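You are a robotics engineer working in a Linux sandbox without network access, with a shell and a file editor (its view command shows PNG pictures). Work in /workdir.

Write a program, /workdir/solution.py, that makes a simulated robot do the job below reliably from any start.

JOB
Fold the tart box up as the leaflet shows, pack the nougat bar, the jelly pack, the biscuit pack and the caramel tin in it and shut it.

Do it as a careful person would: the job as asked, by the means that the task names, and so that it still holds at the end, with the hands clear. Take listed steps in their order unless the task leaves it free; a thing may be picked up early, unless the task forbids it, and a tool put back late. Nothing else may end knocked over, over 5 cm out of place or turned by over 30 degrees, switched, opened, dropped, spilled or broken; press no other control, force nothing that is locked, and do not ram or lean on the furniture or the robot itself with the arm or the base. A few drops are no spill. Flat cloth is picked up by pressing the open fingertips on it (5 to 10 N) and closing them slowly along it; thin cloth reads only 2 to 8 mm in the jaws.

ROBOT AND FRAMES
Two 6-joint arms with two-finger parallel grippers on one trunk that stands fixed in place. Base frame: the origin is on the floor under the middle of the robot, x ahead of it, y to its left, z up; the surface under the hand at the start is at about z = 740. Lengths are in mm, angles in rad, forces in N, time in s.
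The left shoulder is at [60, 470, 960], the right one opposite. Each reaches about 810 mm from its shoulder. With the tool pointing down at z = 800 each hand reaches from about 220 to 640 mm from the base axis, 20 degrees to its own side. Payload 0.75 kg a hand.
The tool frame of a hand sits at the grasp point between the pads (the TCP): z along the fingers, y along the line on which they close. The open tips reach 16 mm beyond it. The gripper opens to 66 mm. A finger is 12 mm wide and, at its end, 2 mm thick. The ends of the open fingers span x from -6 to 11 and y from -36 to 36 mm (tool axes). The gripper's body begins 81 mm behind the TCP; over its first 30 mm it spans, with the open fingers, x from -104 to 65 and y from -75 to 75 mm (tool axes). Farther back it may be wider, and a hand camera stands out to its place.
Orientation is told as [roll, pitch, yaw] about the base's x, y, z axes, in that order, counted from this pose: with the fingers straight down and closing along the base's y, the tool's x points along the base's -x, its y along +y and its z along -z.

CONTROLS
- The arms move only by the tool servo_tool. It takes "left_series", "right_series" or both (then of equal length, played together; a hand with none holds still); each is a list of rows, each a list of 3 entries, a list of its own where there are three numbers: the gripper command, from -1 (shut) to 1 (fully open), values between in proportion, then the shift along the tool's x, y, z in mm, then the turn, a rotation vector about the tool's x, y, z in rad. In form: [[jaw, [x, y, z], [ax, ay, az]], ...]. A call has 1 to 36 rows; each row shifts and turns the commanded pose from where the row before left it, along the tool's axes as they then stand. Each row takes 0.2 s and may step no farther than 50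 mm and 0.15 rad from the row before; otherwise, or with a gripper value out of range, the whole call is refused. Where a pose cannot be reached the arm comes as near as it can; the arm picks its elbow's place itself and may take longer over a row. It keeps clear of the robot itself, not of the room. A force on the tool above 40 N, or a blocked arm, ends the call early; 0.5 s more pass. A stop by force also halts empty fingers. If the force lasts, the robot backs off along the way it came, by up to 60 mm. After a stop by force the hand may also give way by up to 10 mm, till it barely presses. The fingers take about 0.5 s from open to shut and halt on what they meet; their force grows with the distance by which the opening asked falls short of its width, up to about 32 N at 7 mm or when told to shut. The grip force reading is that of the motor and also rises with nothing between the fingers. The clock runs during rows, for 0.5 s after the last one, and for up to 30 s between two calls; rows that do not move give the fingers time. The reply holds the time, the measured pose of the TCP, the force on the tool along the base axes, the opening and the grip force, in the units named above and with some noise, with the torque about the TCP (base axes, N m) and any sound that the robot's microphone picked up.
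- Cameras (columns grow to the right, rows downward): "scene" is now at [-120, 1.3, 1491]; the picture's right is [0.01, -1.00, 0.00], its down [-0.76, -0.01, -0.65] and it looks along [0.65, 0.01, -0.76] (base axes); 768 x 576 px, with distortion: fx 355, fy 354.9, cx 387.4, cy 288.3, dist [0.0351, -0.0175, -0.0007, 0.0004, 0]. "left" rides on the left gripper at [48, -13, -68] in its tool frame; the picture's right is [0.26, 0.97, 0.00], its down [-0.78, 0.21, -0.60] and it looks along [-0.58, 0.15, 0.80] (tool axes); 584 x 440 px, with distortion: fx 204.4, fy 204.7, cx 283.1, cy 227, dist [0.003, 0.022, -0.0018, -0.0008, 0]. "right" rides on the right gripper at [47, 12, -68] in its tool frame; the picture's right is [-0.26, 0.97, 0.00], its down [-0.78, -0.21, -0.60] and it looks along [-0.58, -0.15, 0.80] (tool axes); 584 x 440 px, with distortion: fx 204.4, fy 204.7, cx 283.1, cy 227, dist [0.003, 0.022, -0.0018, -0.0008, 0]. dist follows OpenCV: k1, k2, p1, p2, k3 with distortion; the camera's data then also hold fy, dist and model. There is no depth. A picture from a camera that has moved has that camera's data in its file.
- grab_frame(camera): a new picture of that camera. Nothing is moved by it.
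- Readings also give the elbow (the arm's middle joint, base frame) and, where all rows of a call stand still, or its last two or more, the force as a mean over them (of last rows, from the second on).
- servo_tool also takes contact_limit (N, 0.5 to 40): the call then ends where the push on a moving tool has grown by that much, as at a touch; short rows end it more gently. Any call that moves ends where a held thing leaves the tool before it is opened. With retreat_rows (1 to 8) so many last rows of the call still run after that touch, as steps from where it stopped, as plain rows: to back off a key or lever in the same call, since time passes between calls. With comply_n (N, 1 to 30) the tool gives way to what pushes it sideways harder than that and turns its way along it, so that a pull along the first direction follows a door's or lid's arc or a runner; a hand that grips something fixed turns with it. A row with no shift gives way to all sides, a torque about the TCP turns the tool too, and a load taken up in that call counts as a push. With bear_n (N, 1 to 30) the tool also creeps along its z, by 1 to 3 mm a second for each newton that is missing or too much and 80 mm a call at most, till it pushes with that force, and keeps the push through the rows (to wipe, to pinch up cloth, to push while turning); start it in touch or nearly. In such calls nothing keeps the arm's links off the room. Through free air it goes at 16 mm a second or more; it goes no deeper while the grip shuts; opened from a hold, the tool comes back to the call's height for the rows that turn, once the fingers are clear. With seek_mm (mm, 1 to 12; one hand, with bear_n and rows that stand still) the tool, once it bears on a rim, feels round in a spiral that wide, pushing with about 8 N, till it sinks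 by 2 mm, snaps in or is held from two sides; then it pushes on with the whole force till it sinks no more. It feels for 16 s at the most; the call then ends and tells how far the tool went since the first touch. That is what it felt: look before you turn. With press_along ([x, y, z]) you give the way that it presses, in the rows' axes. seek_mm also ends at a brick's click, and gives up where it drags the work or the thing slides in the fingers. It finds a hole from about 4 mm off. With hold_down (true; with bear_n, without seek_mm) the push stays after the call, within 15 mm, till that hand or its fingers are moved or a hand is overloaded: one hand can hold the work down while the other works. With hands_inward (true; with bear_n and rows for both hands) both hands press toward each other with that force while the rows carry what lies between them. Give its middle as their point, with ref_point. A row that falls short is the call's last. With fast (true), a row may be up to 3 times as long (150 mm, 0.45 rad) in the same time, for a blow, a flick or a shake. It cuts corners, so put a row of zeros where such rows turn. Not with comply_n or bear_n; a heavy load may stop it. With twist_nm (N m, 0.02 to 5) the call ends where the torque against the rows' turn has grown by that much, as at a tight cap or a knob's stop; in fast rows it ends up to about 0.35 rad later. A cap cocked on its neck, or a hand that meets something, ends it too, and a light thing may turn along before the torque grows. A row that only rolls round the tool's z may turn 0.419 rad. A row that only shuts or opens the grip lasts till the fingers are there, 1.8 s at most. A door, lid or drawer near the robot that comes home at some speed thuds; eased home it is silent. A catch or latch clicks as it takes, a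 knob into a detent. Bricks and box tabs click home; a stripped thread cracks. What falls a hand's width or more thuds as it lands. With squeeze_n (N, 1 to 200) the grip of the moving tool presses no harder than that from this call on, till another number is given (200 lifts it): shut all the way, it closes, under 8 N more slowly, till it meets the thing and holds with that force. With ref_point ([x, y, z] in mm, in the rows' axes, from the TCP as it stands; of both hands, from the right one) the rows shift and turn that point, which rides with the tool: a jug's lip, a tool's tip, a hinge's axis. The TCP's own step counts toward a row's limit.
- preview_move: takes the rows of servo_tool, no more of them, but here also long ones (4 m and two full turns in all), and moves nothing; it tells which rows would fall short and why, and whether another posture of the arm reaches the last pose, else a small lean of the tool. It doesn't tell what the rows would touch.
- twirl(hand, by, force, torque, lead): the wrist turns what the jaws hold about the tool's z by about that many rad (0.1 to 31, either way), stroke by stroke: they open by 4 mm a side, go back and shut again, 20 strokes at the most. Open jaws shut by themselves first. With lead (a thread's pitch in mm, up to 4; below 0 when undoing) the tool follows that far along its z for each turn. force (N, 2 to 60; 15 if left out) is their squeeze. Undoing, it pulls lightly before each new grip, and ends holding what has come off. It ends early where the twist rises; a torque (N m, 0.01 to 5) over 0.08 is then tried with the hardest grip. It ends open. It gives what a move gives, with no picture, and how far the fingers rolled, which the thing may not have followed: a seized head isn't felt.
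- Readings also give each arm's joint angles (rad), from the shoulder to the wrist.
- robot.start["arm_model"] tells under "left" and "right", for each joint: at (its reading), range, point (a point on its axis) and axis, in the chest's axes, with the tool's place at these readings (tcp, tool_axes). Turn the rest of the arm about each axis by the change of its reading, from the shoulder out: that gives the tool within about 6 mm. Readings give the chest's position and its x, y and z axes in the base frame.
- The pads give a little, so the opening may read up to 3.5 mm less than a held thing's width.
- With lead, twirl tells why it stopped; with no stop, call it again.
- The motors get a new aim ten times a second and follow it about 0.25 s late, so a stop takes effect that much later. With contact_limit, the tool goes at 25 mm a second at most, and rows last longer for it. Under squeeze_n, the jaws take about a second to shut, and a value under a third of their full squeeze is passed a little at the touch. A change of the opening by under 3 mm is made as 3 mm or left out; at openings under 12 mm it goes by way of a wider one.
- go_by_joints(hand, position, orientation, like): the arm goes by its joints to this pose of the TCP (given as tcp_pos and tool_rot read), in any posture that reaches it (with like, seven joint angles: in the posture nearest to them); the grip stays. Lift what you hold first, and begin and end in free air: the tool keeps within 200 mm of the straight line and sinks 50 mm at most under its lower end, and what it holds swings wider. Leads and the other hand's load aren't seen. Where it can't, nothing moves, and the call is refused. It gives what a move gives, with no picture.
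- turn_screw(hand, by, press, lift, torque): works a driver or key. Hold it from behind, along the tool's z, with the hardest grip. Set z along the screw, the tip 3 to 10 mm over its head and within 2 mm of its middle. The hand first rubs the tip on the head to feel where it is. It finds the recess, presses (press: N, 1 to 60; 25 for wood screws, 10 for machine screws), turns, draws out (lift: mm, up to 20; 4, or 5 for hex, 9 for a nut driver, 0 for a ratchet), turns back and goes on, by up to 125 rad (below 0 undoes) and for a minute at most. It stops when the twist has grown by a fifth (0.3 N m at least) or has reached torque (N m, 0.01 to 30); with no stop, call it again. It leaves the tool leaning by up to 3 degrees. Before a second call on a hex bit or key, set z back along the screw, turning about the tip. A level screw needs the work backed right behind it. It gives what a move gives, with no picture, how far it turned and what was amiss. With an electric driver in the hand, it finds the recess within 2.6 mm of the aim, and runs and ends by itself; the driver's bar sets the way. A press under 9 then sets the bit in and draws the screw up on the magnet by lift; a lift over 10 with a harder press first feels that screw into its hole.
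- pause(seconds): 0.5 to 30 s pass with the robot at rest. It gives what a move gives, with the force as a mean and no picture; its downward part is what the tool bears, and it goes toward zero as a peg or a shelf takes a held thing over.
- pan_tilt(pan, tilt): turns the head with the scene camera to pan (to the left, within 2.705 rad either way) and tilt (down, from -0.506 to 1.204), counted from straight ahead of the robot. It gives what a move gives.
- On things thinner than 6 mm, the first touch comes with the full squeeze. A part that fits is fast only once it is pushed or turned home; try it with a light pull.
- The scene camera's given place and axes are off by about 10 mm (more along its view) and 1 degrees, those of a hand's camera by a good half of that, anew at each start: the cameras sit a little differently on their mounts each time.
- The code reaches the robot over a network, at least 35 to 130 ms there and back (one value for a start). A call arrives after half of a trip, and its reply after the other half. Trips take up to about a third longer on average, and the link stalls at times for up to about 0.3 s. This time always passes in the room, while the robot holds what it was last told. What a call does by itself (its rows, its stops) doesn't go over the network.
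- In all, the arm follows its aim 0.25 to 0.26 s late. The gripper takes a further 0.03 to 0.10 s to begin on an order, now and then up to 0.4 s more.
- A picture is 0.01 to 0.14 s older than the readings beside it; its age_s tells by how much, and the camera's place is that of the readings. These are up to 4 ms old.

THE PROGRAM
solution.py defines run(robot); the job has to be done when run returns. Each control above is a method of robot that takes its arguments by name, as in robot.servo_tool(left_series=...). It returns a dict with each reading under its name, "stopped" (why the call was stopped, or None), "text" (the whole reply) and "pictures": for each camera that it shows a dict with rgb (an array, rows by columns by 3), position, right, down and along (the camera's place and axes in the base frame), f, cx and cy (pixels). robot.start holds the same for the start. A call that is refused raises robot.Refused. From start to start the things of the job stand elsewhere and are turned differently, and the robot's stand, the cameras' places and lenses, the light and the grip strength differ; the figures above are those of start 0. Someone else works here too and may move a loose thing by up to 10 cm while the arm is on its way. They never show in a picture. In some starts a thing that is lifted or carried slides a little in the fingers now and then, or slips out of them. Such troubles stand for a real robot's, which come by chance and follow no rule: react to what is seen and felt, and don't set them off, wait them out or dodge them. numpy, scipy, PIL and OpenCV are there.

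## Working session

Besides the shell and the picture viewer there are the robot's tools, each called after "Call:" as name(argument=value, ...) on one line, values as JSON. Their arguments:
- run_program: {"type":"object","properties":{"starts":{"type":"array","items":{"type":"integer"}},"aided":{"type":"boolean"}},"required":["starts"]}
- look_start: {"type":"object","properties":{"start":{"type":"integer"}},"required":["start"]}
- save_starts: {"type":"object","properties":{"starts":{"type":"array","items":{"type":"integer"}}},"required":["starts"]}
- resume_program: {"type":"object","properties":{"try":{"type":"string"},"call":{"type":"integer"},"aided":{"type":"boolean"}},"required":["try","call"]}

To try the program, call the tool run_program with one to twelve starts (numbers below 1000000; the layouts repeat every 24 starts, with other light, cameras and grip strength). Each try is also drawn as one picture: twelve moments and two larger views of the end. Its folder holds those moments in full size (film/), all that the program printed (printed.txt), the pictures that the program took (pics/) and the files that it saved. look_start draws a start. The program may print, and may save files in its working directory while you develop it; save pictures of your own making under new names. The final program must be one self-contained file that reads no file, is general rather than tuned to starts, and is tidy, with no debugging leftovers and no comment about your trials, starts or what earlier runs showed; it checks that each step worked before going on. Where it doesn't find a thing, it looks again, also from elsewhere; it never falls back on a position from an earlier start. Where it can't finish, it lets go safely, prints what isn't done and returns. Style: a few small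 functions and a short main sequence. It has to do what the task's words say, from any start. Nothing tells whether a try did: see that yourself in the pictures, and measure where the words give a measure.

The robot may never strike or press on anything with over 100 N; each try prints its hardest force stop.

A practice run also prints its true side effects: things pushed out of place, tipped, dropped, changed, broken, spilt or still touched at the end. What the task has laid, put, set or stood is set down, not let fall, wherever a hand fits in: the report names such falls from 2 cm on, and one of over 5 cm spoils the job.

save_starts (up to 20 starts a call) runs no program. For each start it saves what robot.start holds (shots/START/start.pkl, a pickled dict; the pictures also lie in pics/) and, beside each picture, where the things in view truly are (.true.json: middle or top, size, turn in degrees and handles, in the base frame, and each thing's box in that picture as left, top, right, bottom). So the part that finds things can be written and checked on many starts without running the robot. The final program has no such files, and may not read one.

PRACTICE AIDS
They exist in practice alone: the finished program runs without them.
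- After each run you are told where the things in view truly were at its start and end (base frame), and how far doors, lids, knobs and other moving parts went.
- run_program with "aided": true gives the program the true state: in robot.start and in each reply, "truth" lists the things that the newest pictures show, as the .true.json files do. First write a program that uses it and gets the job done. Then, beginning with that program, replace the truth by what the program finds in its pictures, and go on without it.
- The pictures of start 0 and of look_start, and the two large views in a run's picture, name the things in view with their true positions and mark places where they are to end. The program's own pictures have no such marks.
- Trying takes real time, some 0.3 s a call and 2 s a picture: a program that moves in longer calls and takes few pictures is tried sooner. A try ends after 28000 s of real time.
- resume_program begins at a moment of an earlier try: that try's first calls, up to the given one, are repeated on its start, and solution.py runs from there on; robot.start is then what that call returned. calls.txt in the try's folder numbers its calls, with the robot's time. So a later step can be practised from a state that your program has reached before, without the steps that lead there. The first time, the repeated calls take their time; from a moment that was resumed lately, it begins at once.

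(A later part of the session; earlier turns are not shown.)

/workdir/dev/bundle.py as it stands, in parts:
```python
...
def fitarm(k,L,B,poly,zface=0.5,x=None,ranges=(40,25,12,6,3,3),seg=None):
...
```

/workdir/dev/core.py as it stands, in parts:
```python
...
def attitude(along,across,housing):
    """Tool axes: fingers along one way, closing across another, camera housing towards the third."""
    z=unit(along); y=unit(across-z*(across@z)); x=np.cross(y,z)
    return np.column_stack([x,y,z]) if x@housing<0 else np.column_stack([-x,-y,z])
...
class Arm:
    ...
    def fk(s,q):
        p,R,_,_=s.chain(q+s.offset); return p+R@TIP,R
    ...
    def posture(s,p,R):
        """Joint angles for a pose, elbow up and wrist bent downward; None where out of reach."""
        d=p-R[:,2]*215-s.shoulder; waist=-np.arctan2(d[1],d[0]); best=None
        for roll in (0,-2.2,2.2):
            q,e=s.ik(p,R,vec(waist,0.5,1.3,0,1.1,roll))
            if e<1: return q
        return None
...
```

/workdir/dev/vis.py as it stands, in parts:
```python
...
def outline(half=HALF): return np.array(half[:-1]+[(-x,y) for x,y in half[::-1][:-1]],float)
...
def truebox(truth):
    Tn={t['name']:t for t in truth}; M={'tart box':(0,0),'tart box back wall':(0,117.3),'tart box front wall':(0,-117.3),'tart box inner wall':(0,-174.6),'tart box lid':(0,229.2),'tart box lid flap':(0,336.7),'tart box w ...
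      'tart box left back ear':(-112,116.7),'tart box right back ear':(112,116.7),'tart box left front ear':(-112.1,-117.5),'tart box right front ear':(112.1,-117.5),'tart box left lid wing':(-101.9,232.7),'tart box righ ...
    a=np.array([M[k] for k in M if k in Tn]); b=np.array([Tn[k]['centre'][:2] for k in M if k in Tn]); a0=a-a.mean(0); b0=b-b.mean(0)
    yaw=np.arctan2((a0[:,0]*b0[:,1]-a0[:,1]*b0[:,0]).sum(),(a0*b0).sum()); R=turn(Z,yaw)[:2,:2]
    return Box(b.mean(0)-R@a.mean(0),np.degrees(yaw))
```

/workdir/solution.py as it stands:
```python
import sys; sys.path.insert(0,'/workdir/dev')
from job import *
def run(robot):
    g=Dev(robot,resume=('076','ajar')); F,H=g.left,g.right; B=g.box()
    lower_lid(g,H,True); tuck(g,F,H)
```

```bash
cd /workdir; cat dev/fing2.py | head -45; cat > /tmp/t.py <<'E'
import sys; sys.path.insert(0,'/workdir/dev')
from bundle import *
import core
X=pickle.load(open('dev/calib.pkl','rb'))
poly=outline(); 
for s in (8,21,4):
    D=pickle.load(open(f'runs/009_start{s}/log.pkl','rb')); B=truebox(D['start']['truth'])
    for h,sg in (('left',1),('right',-1)):
        k=Kin(D['start'],h); L=[l for l in D['log'] if l['h']==h and 'pic' in l and 'qb' in l]
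        A=core.Arm(None,h,D['start']); Q=[]
        for p,al,ac,ho in (((350,sg*100,743),(0,0,-1),(1,0,0),(0,-sg,0)),((500,sg*100,743),(.5,0,-.8),(1,0,0),(0,-sg,0)),((425,sg*150,790),(0,-sg*.5,-.8),(0,1,0),(1,0,0))):
            Q.append(A.posture(V(*p),core.attitude(V(*al),V(*ac),V(*ho))))
        def tips(x): A.offset=x[:6]; return np.array([A.fk(q)[0] for q in Q])
        x0=X[s,h][0]; print(s,h,np.degrees(x0[:6]),x0[6:9],np.degrees(x0[9:]))
        for sub in (L[:8],L[8:]):
            x,r,b,sd,m,per=fitarm(k,sub,B,poly,x=x0.copy(),ranges=(4,3)); print('   ',(tips(x)-tips(x0)).tolist().__repr__()[:0],(tips(x)-tips(x0)).ravel(),'mount',x[6:9]-x0[6:9],'sd',sd[6:9],'med %.2f'%np.median(abs(r)))
E
python3 /tmp/t.py
```

```text
from bundle import *
X=pickle.load(open('dev/calib.pkl','rb'))
views=[]
for s in (8,21,4):
    D=pickle.load(open(f'runs/009_start{s}/log.pkl','rb'))
    for h in SH:
        x,(mp,mR)=X[s,h]; L=[l for l in D['log'] if l['h']==h and 'pic' in l]
        op=[l['pic']['rgb'].astype(np.float32).mean(2) for l in L if 'qb' in l]
        c=camat(L[0]['pic'],mp+x[6:9],Rot.from_rotvec(x[9:]).as_matrix()@mR)
        w=[l for l in L if 'jaw' in l][-1]['jaw']
        views.append((s,h,c,w,np.percentile(op,80,axis=0)))
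        for l in [l for l in L if 'jaw' in l][:2]: views.append((s,h,c,l['jaw'],l['pic']['rgb'].astype(np.float32).max(2)))
# finger: ridge R->A, tip A->B, far inner edge B->E   (y measured outward from the pad)
def model(a): 
    A=V(a[0],a[1],a[2]); Bq=V(a[3],0,a[4]); return A+V(a[5],a[6],-1)*22,A,V(a[0],0,a[2]),Bq,Bq+V(a[7],0,-1)*22
a=V(8,1,16,-2,16,0.25,0.4,-0.3); keys=sorted(X); dm=np.zeros((6,3))
def pts(a,w,sg,c):
    Rr,A,A0,Bq,E=model(a); out=[]
    for k,(p,q,n,lo) in enumerate(((A,Rr,10,.1),(A0,Bq,5,.2),(Bq,E,10,.1))):
        for t in np.linspace(lo,1-lo,n): out.append(np.r_[(p+(q-p)*t+V(0,w/2,0))*V(1,sg,1),unit(q-p)*V(1,sg,1)*(1 if k else -1)])
    return np.array(out)
for rg in (10,6,3,2,2):
    M=[]
    for s,h,c,w,g in views:
        for sg in(-1,1):
            if w<30 and sg*c['position'][1]>0: continue
            cc=dict(c); cc['position']=c['position']+dm[keys.index((s,h))]
            Q=pts(a,w,sg,c); u=project(cc,Q[:,:3]); t=project(cc,Q[:,:3]+Q[:,3:])-u; n=np.c_[t[:,1],-t[:,0]]*sg; n/=np.linalg.norm(n,axis=1)[:,None]; n=-n
            ss=np.arange(-rg-1,rg+1.01,.25); S=u[:,None]+ss[None,:,None]*n[:,None]; F=map_coordinates(cv2.GaussianBlur(g,(0,0),0.6),[S[...,1],S[...,0]],order=1)
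            gr=F[:,8:]-F[:,:-8]; j=gr.argmax(1); good=gr.max(1)>25
            M.append((keys.index((s,h)),c,w,sg,good,u+ss[4:-4][j][:,None]*n,n))
    def fun(v):
        out=[v[8:]/1.5]
        for i,c,w,sg,good,t,n in M:
            cc=dict(c); cc['position']=c['position']+v[8+3*i:11+3*i]
            out.append(((project(cc,pts(v[:8],w,sg,c)[:,:3])-t)*n).sum(1)[good])
        return np.concatenate(out)
    r=least_squares(fun,np.r_[a,dm.ravel()],loss='cauchy',f_scale=max(.5,rg/4)); a=r.x[:8]; dm=r.x[8:].reshape(6,3)
    print(rg,len(r.fun),'%.2f'%np.median(abs(r.fun)),np.round(a,2).tolist())
print(keys); print(dm)
8 left [ 0.2 -1.   1.5  1.6 -3.8 -0.7] [ 3.5 -1.6 -3.8] [-0.1  0.2  0. ]
     [-2.5 -0.6 -0.3 -3.1 -1.7 -0.5 -2.3 -0.4 -0.6] mount [-0.5  2.8  0.3] sd [0.8 1.1 1.2] med 0.34
     [ 0.9 -0.8 -0.7  1.2 -0.3 -0.7  1.4 -0.9 -0.3] mount [-0.4 -0.2  0.4] sd [0.7 1.  1.3] med 0.42
8 right [ 0.6 -0.2  0.  -1.  -0.2 -2.5] [1.5 6.7 7.6] [ 0.3  0.1 -0.1]
     [-0.1  0.6 -0.  -0.2  1.   0.1 -0.2  0.6 -0.1] mount [-0.4 -0.3  0.1] sd [0.9 0.9 0.6] med 0.33
     [ 0.2  0.5 -1.3  0.3  0.3 -1.6  0.6  0.6 -1.1] mount [-0.1 -0.3 -1.3] sd [0.8 0.9 1. ] med 0.47
21 left [-0.1 -0.  -0.2  0.3  0.5 -1.1] [-4.1 -3.4  1.4] [0.1 0.2 0.1]
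     [-0.5 -0.8 -0.7 -0.8 -1.6 -0.6 -0.6 -0.7 -0.9] mount [ 0.3  0.7 -0.8] sd [0.6 0.9 1.3] med 0.33
     [-0.1 -0.3  0.5  0.  -0.5  0.7 -0.3 -0.4  0.4] mount [-0.1  0.3  0.6] sd [0.5 0.7 0.9] med 0.23
21 right [ 0.2  0.4 -0.2 -1.5  0.2  2.1] [ 4.5  2.7 -0.8] [ 0.1 -0.4  0. ]
     [-0.3  0.3 -0.  -0.2  0.2 -0.1 -0.1  0.4  0.1] mount [ 0.1 -0.2  0.5] sd [0.5 0.8 0.5] med 0.37
     [ 0.4  0.6 -0.7 -0.2  1.3 -0.5  0.3 -0.2 -1. ] mount [ 0.5 -0.2 -0.9] sd [0.7 1.1 0.9] med 0.34
4 left [-1.   0.2 -0.4  2.   1.5  0.1] [-1.3  1.3 -1.2] [ 0.4  0.  -0. ]
     [-0.6 -0.2  0.6 -0.6 -0.5  0.7 -0.7 -0.3  0.6] mount [0.2 0.6 0.6] sd [0.6 1.  0.8] med 0.33
     [ 0.6 -0.  -0.3  0.6  0.4 -0.4  0.9  0.2 -0.1] mount [-0.3 -0.2 -0.3] sd [0.8 0.8 0.8] med 0.40
4 right [ 0.9  0.4  0.  -3.7 -0.6  1.4] [-2.  -1.8 -4.6] [ 0.6 -0.1  0.1]
     [-0.  -0.4  0.3 -0.3  0.1  0.4 -0.4 -0.7 -0. ] mount [0.7 0.8 1.1] sd [0.8 1.  0.8] med 0.38
     [ 0.7  0.1 -0.9  0.9 -0.6 -1.1  1.2  0.1 -0.5] mount [-0.9  1.1 -0.5] sd [0.9 0.9 1. ] med 0.37
```

```bash
cd /workdir; rm -f view/a.png; python3 - <<'E'
import pickle,cv2,numpy as np
rows=[]
for s in (8,4):
    D=pickle.load(open(f'runs/009_start{s}/log.pkl','rb'))
    L=[l for l in D['log'] if l['h']=='left' and 'pic' in l and 'qb' in l]
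    mx=np.max([l['pic']['rgb'] for l in L],0)
    J=[l for l in D['log'] if l['h']=='left' and 'jaw' in l]
    rows.append(np.hstack([L[3]['pic']['rgb'],mx,J[2]['pic']['rgb']]))
cv2.imwrite('view/a.png',np.vstack(rows)[...,::-1])
E
```

```text
(no output)
```

View /workdir/view/a.png

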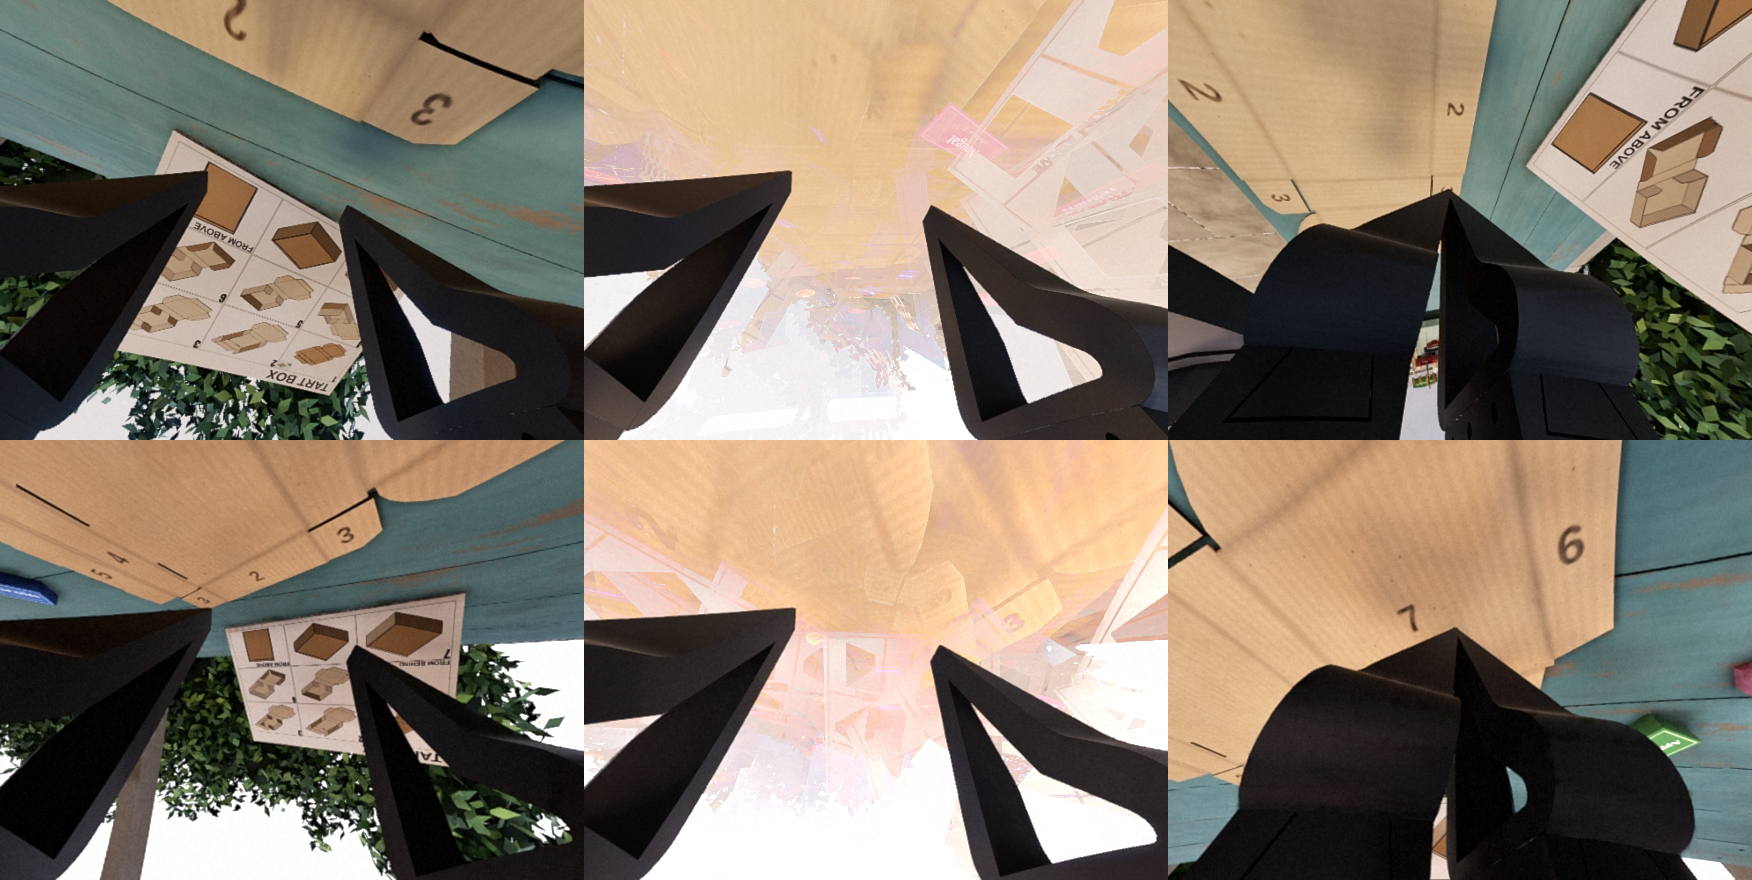

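```bash
cd /workdir; time python3 dev/fing2.py 2>&1 | tail -12 || true; cd dev; python3 - <<'E'
import pickle,numpy as np
for s in (0,2,4,7,13):
    D=pickle.load(open(f'../shots/{s}/start.pkl','rb')); c=D['pictures']['scene']
    print(s,c['position'],c['along'],c['right'],c['f'],c['cx'],c['cy'],c['dist'],D['head pan, tilt'],[k for k in c])
print([k for k in D])
E
```

```text
10 747 0.29 [9.01, 1.63, 14.97, -0.65, 14.97, 0.2, 0.45, -0.15]
6 761 0.27 [8.94, 1.8, 14.88, -0.8, 14.92, 0.2, 0.45, -0.16]
3 755 0.25 [8.76, 2.02, 14.68, -0.93, 14.74, 0.2, 0.44, -0.15]
2 755 0.25 [8.76, 1.89, 14.6, -0.99, 14.62, 0.2, 0.45, -0.15]
2 755 0.25 [8.74, 1.91, 14.58, -0.99, 14.59, 0.2, 0.45, -0.15]
[(4, 'left'), (4, 'right'), (8, 'left'), (8, 'right'), (21, 'left'), (21, 'right')]
[[ 0.6 -0.3  0.4]
 [ 0.3 -1.1 -0.1]
 [-1.3  4.2  0. ]
 [-0.7 -0.5 -2. ]
 [-0.2  0.6 -1.3]
 [ 0.3 -1.3  0.6]]
0 [-1.200e+02  1.300e+00  1.491e+03] [ 0.6466  0.0097 -0.7627] [ 0.015  -0.9999  0.    ] 355.0 387.4 288.3 [ 0.0351 -0.0175 -0.0007  0.0004  0.    ] [0.016, 0.867] ['position', 'right', 'down', 'along', 'f', 'cx', 'cy', 'fy', 'dist', 'model', 'age_s', 'rgb']
2 [-140.     4.9 1470.4] [ 0.4229  0.0314 -0.9056] [ 0.074  -0.9973  0.    ] 312.2 387.4 288.3 [ 0.0351 -0.0175 -0.0007  0.0004  0.    ] [0.073, 1.133] ['position', 'right', 'down', 'along', 'f', 'cx', 'cy', 'fy', 'dist', 'model', 'age_s', 'rgb']
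4 [-1.2820e+02 -7.0000e-01  1.4811e+03] [ 0.551  -0.0051 -0.8345] [-0.0092 -1.      0.    ] 305.9 387.4 288.3 [ 0.0351 -0.0175 -0.0007  0.0004  0.    ] [-0.009, 0.988] ['position', 'right', 'down', 'along', 'f', 'cx', 'cy', 'fy', 'dist', 'model', 'age_s', 'rgb']
7 [-110.9  -13.6 1507.6] [ 0.7653 -0.108  -0.6345] [-0.1397 -0.9902  0.    ] 301.6 387.4 288.3 [ 0.0351 -0.0175 -0.0007  0.0004  0.    ] [-0.14, 0.688] ['position', 'right', 'down', 'along', 'f', 'cx', 'cy', 'fy', 'dist', 'model', 'age_s', 'rgb']
13 [-120.7    8.4 1490.6] [ 0.6403  0.0625 -0.7655] [ 0.0971 -0.9953  0.    ] 395.6 387.4 288.3 [ 0.0351 -0.0175 -0.0007  0.0004  0.    ] [0.098, 0.873] ['position', 'right', 'down', 'along', 'f', 'cx', 'cy', 'fy', 'dist', 'model', 'age_s', 'rgb']
['stopped', 'text', 'time_s', 'left_tcp_pos', 'left_tool_rot', 'left_wrist_force', 'left_ft_torque', 'left_grip_width', 'left_grasp_force', 'left_joint angles', 'left_elbow', 'right_tcp_pos', 'right_tool_rot', 'right_wrist_force', 'right_ft_torque', 'right_grip_width', 'right_grasp_force', 'right_joint angles', 'right_elbow', 'chest position', 'chest axes', 'head pan, tilt', 'pictures', 'arm_model']
real	0m11.860s
user	0m15.488s
sys	0m0.130s
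```

```bash
cd /workdir; for r in 050 060 063 068 069 071 072 073 074 075 076; do echo "## $r"; tail -n +4 runs/${r}_start21/solution.py | cut -c1-260; done; grep -h '"tart box", "centre"' -o -r shots --include=*.true.json | wc -l; python3 - <<'E'
import json,glob
print({t['centre'][2] for f in glob.glob('shots/*/pics/*.true.json') for t in json.load(open(f))['things'] if t['name']=='tart box'})
E
```

```text
## 050
    g=Dev(robot,resume=('024','dragged')); F,H=g.left,g.right; B=g.box()
    hold(H,B.at(0,175,3),B.way(0,1,0),35,25)
    side(g,F,1); side(g,F,-1,FAR); rise(F); g.picture('scene'); g.save('sides')
    ear(g,F,-1,-1); ear(g,F,1,-1); rise(F); g.picture('scene'); g.save('ears')
## 060
    g=Dev(robot,resume=('050','sides')); F,H=g.left,g.right; B=g.box()
    press_side(g,F,1,(5,10,15,20),10); press_side(g,F,-1,(5,10,15,20),10); park(F); g.picture('scene'); print(g.state()); g.save('pressed')
## 063
    g=Dev(robot,resume=('060','pressed')); F,H=g.left,g.right; B=g.box()
    ear(g,F,-1,-1,138,8); ear(g,F,1,-1,138,8)
    stroke(g,F,Section(B.at(0,-142.5,0),B.way(0,-1,0),B.way(-1,0,0)),57.2,0,FIRST,['wall top','inner wall'])
    hold(F,B.at(0,-20,3),B.way(0,-1,0),35,15)
    ear(g,H,-1,1,140,8); ear(g,H,1,1,140,8); rise(F); F.fly(B.at(0,-175,90),F.goal[1]); g.picture('scene'); B=g.box()
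    hold(H,B.at(0,35,3),B.way(0,1,0),38,22); nudge(g,F,-1); nudge(g,F,1); g.picture('scene'); print(g.state()); g.save('ears')
    front(g,F,1); g.picture('scene'); print(g.state())
## 068
    g=Dev(robot,resume=('063','ears')); F,H=g.left,g.right; B=g.box()
    front(g,F,1); g.picture('scene'); print(g.state())
## 069
    g=Dev(robot,resume=('068','front')); F,H=g.left,g.right; B=g.box()
    rise(H,130); H.fly(vec(420,-200,900),pointer(H,vec(420,-200,900)))
    hold(F,B.at(0,55,0),B.way(0,-1,0),35,25); g.picture('scene')
    raise_panel(g,H,'lid flap'); g.save('flap')
    for n in ('right lid wing','left lid wing'): raise_panel(g,H,n)
    g.picture('scene'); g.save('wings')
## 071
    g=Dev(robot,resume=('069','flap')); F,H=g.left,g.right; B=g.box()
    press_panel(g,H,'lid flap',172,10)
    for n in ('right lid wing','left lid wing'): raise_panel(g,H,n); press_panel(g,H,n,160,10)
    g.picture('scene'); g.save('wings')
    lift_lid(g,H); g.save('lifted')
## 072
    g=Dev(robot,resume=('071','wings')); F,H=g.left,g.right; B=g.box()
    lift2(g,H,25,8); lift2(g,H,50,10)
## 073
    g=Dev(robot,resume=('071','wings')); F,H=g.left,g.right; B=g.box()
    grip_front(g,F); lift2(g,H,50,13); shut(g,F,H)
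## 074
    g=Dev(robot,resume=('071','wings')); F,H=g.left,g.right; B=g.box()
    grip_front(g,F); lift2(g,H,50,13); shut(g,F,H)
## 075
    g=Dev(robot,resume=('071','wings')); F,H=g.left,g.right; B=g.box()
    grip_front(g,F); lift2(g,H,50,13); shut(g,F,H)
## 076
    g=Dev(robot,resume=('069','flap')); F,H=g.left,g.right; B=g.box()
    for n in ('right lid wing','left lid wing'): raise_panel(g,H,n); press_panel(g,H,n,160,10)
    g.picture('scene'); grip_front(g,F); lift2(g,H,50,13); lower_lid(g,H); g.save('ajar'); tuck(g,F,H)
84
{741.0}
```

```bash
cd /workdir; for r in 050 060 063 068 069 071; do echo "## $r"; grep -v '^  !!' runs/${r}_start21/printed.txt | cut -c1-230 | head -22; done
```

```text
## 050
[16] p0 0 w56 g9 d6 | 1:4 w56 g9 d6 b-0 | 9:12 w55 g16 d7 b-0 | 20:24 w55 g13 d7 b-1 | 36:41 w52 g7 d6 b-1 -> 16
[21] p0 16 w58 g0 d7 | 20:41 w49 g7 d4 b0 | 45:66 w45 g5 d1 b0 -> 31
[28] p0 31 w54 g4 d13 | 20:70 w40 g1 d11 b0 | 45:112 w19 g0 d6 b-0 | shut:134 w2 g33 d4 -> 80
box 438,67,742 -176 t0 rs=80
[36] p17.0 0 w61 g5 d10 | 1:4 w60 g10 d10 b-0 | 9:14 w60 g14 d10 b-0 | 20:4 w48 g0 d5 b-2 -> 4
[43] p15.0 4 w59 g8 d9 | 1:8 w59 g8 d8 b0 | 9:17 w52 g10 d3 b-1 | 20:26 w48 g15 d-0 b-1 | 36:42 w47 g11 d-0 b-1 -> 16
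[48] p15.0 16 w56 g4 d9 | 20:40 w46 g6 d3 b-2 | 45:64 w43 g6 d2 b-2 -> 31
[55] p14.0 31 w57 g4 d17 | 20:68 w42 g0 d12 b-0 | 45:114 w21 g0 d10 b-0 | shut:134 w2 g33 d5 -> 80
box 436,66,742 -176 t0 ls=80 rs~80
SAVED sides call 57
[63] left front ear ['30:30/80', '90:109/92', '125:143/72'] box 436,66,742 -176 t0 lfe=72 ls~72 rs~80 wt=1
[69] right front ear ['30:21/80', '90:21/116', '125:6/102'] box 452,65,742 180 t0 lfe~72 ls~72 rfe=8 rs=80
SAVED ears call 70
## 060
right side 5N:136.0 e[1.2 3.2 0.2] F[ 8. -5.  6.] 10N:139.5 e[1.4 3.  0.2] F[10. -3.  8.] 15N:143.2 e[1.5 2.6 0.4] F[11.  0. 13.] 20N:146.9 e[0.7 2.3 0.7] F[15.  0. 16.] 151.6
left side 5N:136.2 e[1.2 0.7 2.4] F[-15.   7.  -0.] 10N:141.7 e[1.  1.3 0.5] F[-9.  1. 12.] 15N:146.4 e[ 1.8  1.2 -0. ] F[-16.   5.  14.] 20N:149.8 e[3.  1.  0.4] F[-18.   7.  18.] 162.4
box 433,67,742 -175 t0 lbe=-43 lfe~-43 ls=97 rbe=-20 rfe~-20 rs=90
SAVED pressed call 87
## 063
[97] left front ear ['30:33/97', '90:97/92', '138.0:145/88'] box 433,67,742 -175 t0 lbe=-43 lfe=86 ls~87 rbe=-20 rfe~-20 rs~90
[108] right front ear ['30:33/90', '90:97/90', '138.0:142/84'] box 433,67,742 -175 t0 lbe=-43 lfe~86 ls~87 rbe=-20 rfe=84 rs~84
[117] p0 0 w56 g3 d0 | 1:3+2 w56 g9 d-0 b-0 | 9:6+7 w55 g16 d0 b0 | 20:12+13 w55 g14 d0 b0 | 36:13+31 w53 g8 d0 b0 -> 0+10
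[131] left back ear ['30:34/92', '90:93/92', '140.0:146/91'] box 433,67,741 -175 t0 iw=10 lbe=87 lfe~86 ls=91 rbe~-20 rfe=84 rs=84
[142] right back ear ['30:34/92', '90:94/90', '140.0:141/85'] box 433,67,741 -175 t0 iw=10 lbe=87 lfe~86 ls=91 rbe=84 rfe=84 rs=84
box 432,67,741 -175 t0 iw=10 lbe=87 lfe~86 ls=92 rbe=84 rfe=84 rs=91
SAVED ears call 155
[157] under 0 -0 9 92 91 86~ 84 e [-3.  1.] w 0.0 F [-13.  11.] box [432.0, 66.0, 741.0]
[158] up 32 19 9 22 91 90 86~ 84 e [-0. -1.] w 0.0 F [-3. -7.] box [432.0, 66.0, 741.0]
[159] up 72 57 9 22 91 88 86~ 86 e [-0. -2.] w 0.0 F [-7.  2.] box [432.0, 66.0, 741.0]
[160] over (10, 99) 71 8 21 91 87 86~ 88 e [-2. -4.] w 0.0 F [-7.  2.] box [432.0, 66.0, 741.0]
[161] over (-8, 93) 84 7 19 91 87 86~ 89 e [-4. -4.] w 0.0 F [-7.  3.] box [432.0, 66.0, 741.0]
[162] over (-20, 85) 90 12 24 91 87 86~ 90 e [-2. -1.] w 0.0 F [-7.  5.] box [432.0, 66.0, 741.0]
[163] over (-27, 75) 90 28 29 91 87 86~ 90 e [0. 0.] w 0.0 F [-7.  8.] box [432.0, 66.0, 741.0]
[164] over (-31, 65) 90 46 29 91 87 86~ 90 e [1. 1.] w 0.0 F [-6.  7.] box [432.0, 66.0, 741.0]
[165] over (-33, 56) 90 62 29 91 88 86~ 90 e [2. 2.] w 0.0 F [-5.  6.] box [432.0, 66.0, 741.0]
[166] open 39 73 21 91 89 86~ 86 e [-2. -2.] w 56.4 F [ 8. -1.] box [432.0, 66.0, 741.0]
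[168] down (-33, 51) 41 103 16 91 91 86~ 96 e [-9.  4.] w 43.4 F [-22.  18.] box [433.0, 65.0, 741.0]
[169] down (-31, 42) 43 105 13 91 91 86~ 102 e [-8.  8.] w 39.5 F [-24.  20.] box [433.0, 65.0, 741.0]
[170] down (-26, 34) 44 106 11 91 91 86~ 105 e [-8. 13.] w 33.8 F [-23.  24.] box [434.0, 64.0, 741.0]
Traceback (most recent call last):
## 068
[160] over 90 0~ 30 91 88 90 90 e [-0.  0.] w 61.9 F [-8.  4.] box [433.0, 66.0, 741.0]
[161] in 89 0~ 63 91 90 90 90 e [3. 3.] w 23.9 F [11. 15.] box [432.0, 67.0, 741.0]
[162] pinch 90 0~ 109 91 90 90 90 e [-3.  3.] w 8.3 F [ 6. 11.] box [432.0, 67.0, 741.0]
[163] pinch 90 0~ 108 91 90 90 90 e [-2.  2.] w 8.3 F [ 9. 13.] box [432.0, 67.0, 741.0]
[165] open 90 75 104 91 90 90 90 e [-0.  2.] w 30.4 F [ 8. -5.] box [432.0, 67.0, 741.0]
[167] above 90 76 103 91 90 90 90 e [1. 2.] w 0.0 F [1. 4.] box [432.0, 67.0, 741.0]
[169] press 8 90 81 98 91 90 90 90 e [1. 1.] w 0.0 F [-7.  9.] box [432.0, 67.0, 741.0]
[171] press 16 90 82 97 91 90 90 90 e [1. 1.] w 0.0 F [-2. 16.] box [432.0, 67.0, 741.0]
[173] press 24 89 88 91 91 90 90 90 e [1. 1.] w 0.0 F [-0. 20.] box [432.0, 67.0, 741.0]
[175] off 89 89 90 91 90 90 90 e [0. 0.] w 0.0 F [-1. -5.] box [432.0, 67.0, 741.0]
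SAVED front call 175
box 432,67,741 -175 t0 fw=89 iw=90 lbe=87 lfe=90 ls=91 rbe=84 rfe=90 rs=90 wt=89
## 069
[188] p0 0 w58 g9 d14 | 1:5 w58 g9 d15 b0 | 9:15 w57 g14 d15 b0 | 20:30 w55 g12 d15 b-0 | 36:50 w51 g7 d14 b-0 -> 21
[193] p0 21 w56 g9 d17 | 20:54 w49 g6 d16 b-1 | 45:110 w26 g0 d16 b-1 -> 55
[199] p0 55 w52 g0 d18 | 20:107 w18 g2 d17 b-0 | 45:135 w9 g1 d13 b-0 | shut:135 w2 g33 d8 -> 73
box 433,67,741 -175 t0 fw=89 iw=90 lbe=87 lfe~90 ls=91 lf=73 rbe=84 rfe~90 rs=90 wt~89
SAVED flap call 199
[209] p0 0 w55 g6 d13 | 1:4 w55 g9 d13 b0 | 9:14 w54 g15 d13 b0 | 20:29 w53 g13 d14 b-0 | 36:49 w49 g7 d12 b-0 -> 20
[214] p0 20 w54 g0 d15 | 20:52 w48 g6 d14 b0 | 45:90 w36 g4 d13 b-0 -> 45
[220] p0 45 w51 g0 d17 | 20:85 w28 g0 d13 b0 | 45:137 w2 g15 d8 b0 | shut:133 w2 g33 d8 -> 73
box 433,68,741 -175 t0 fw=89 iw=90 lbe=87 lfe~90 ls=91 lf=73 rbe=84 rfe~90 rlw=73 rs=90 wt~89
[227] p-20.0 0 w62 g7 d20 | 1:6 w61 g9 d20 b0 | 9:0 w52 g0 d16 b-0 -> 0
[233] p-19.0 0 w61 g6 d19 | 1:6 w61 g8 d19 b0 | 9:16 w56 g12 d16 b0 | 20:3 w44 g0 d13 b0 -> 3
[240] p-16.0 3 w62 g7 d20 | 1:9 w61 g9 d20 b0 | 9:21 w55 g11 d16 b0 | 20:29 w48 g8 d12 b-0 | 36:37 w38 g9 d9 b1 -> 13
Traceback (most recent call last):
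  File "solution.py", line 8, in run
    for n in ('right lid wing','left lid wing'): raise_panel(g,H,n)
                                                 ~~~~~~~~~~~^^^^^^^
  File "/workdir/dev/job.py", line 188, in raise_panel
    stroke(g,arm,S,L,a,(FAR if far else FIRST) if a<8 else LATER,[name],a>27)
## 071
[209] lid flap [155.5, 172.0] box 433,67,741 -175 t0 fw=89 iw=90 lbe=87 lfe~90 ls=91 lf=103 rbe=84 rfe~90 rs=90 wt=89
[217] p0 0 w55 g0 d11 | 1:4 w52 g9 d10 b0 | 9:14 w51 g15 d10 b0 | 20:27 w50 g13 d11 b-0 | 36:45 w46 g8 d8 b-0 -> 18
[222] p0 18 w55 g0 d15 | 20:49 w48 g6 d14 b0 | 45:83 w41 g4 d14 b-0 -> 41
[228] p0 41 w52 g0 d18 | 20:82 w32 g1 d15 b-0 | 45:137 w7 g4 d11 b0 | shut:134 w2 g33 d7 -> 72
box 433,68,741 -175 t0 fw=89 iw=90 lbe=87 lfe~90 ls=91 lf=103 rbe=84 rfe~90 rlw=72 rs=90 wt~89
[238] right lid wing [143.4, 163.1] box 433,68,741 -175 t0 fw=89 iw=90 lbe=87 lfe~90 ls=91 lf~103 rbe=84 rfe~90 rlw=99 rs=90 wt=89
[245] p4.0 0 w60 g6 d18 | 1:6 w60 g9 d18 b0 | 9:17 w59 g16 d18 b0 | 20:8 w46 g0 d13 b0 -> 8
[250] p2.0 8 w56 g4 d16 | 20:38 w51 g6 d13 b-0 | 45:64 w44 g4 d14 b1 -> 31
[256] p0 31 w51 g2 d20 | 20:84 w32 g0 d17 b0 | 45:140 w8 g5 d15 b-0 | shut:134 w2 g31 d6 -> 73
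box 434,68,741 -176 t0 fw=89 iw=90 lbe=87 lfe~90 llw=73 ls=91 lf=103 rbe=84 rfe~90 rlw~99 rs=90 wt~89
[266] left lid wing [137.0, 172.0] box 434,68,741 -176 t0 fw=89 iw=90 lbe=87 lfe~90 llw=103 ls=91 lf~103 rbe=84 rfe~90 rlw~99 rs=90 wt=89
SAVED wings call 267
11.666666666666666 box 434,68,741 -176 t0 bw=6 fw~89 iw=90 lbe=87 lfe~90 llw=103 ls=91 l=6 lf=99 rbe=84 rfe~90 rlw=99 rs=90 wt~89 1.8
23.333333333333332 box 434,68,741 -176 t0 bw=14 fw~89 iw=90 lbe=87 lfe~90 llw=103 ls=91 l=12 lf=94 rbe=84 rfe~90 rlw=99 rs=90 wt~89 1.8
35.0 box 434,68,741 -176 t0 bw=25 fw~89 iw=90 lbe=87 lfe~90 llw=103 ls=91 l=14 lf=90 rbe=84 rfe~90 rlw=99 rs=90 wt~89 1.8
box 434,68,741 -176 t0 bw=5 fw=89 iw=90 lbe=87 lfe~90 llw~103 ls=91 l=-3 lf=103 rbe=84 rfe~90 rlw~99 rs=90 wt=89
SAVED lifted call 278
```

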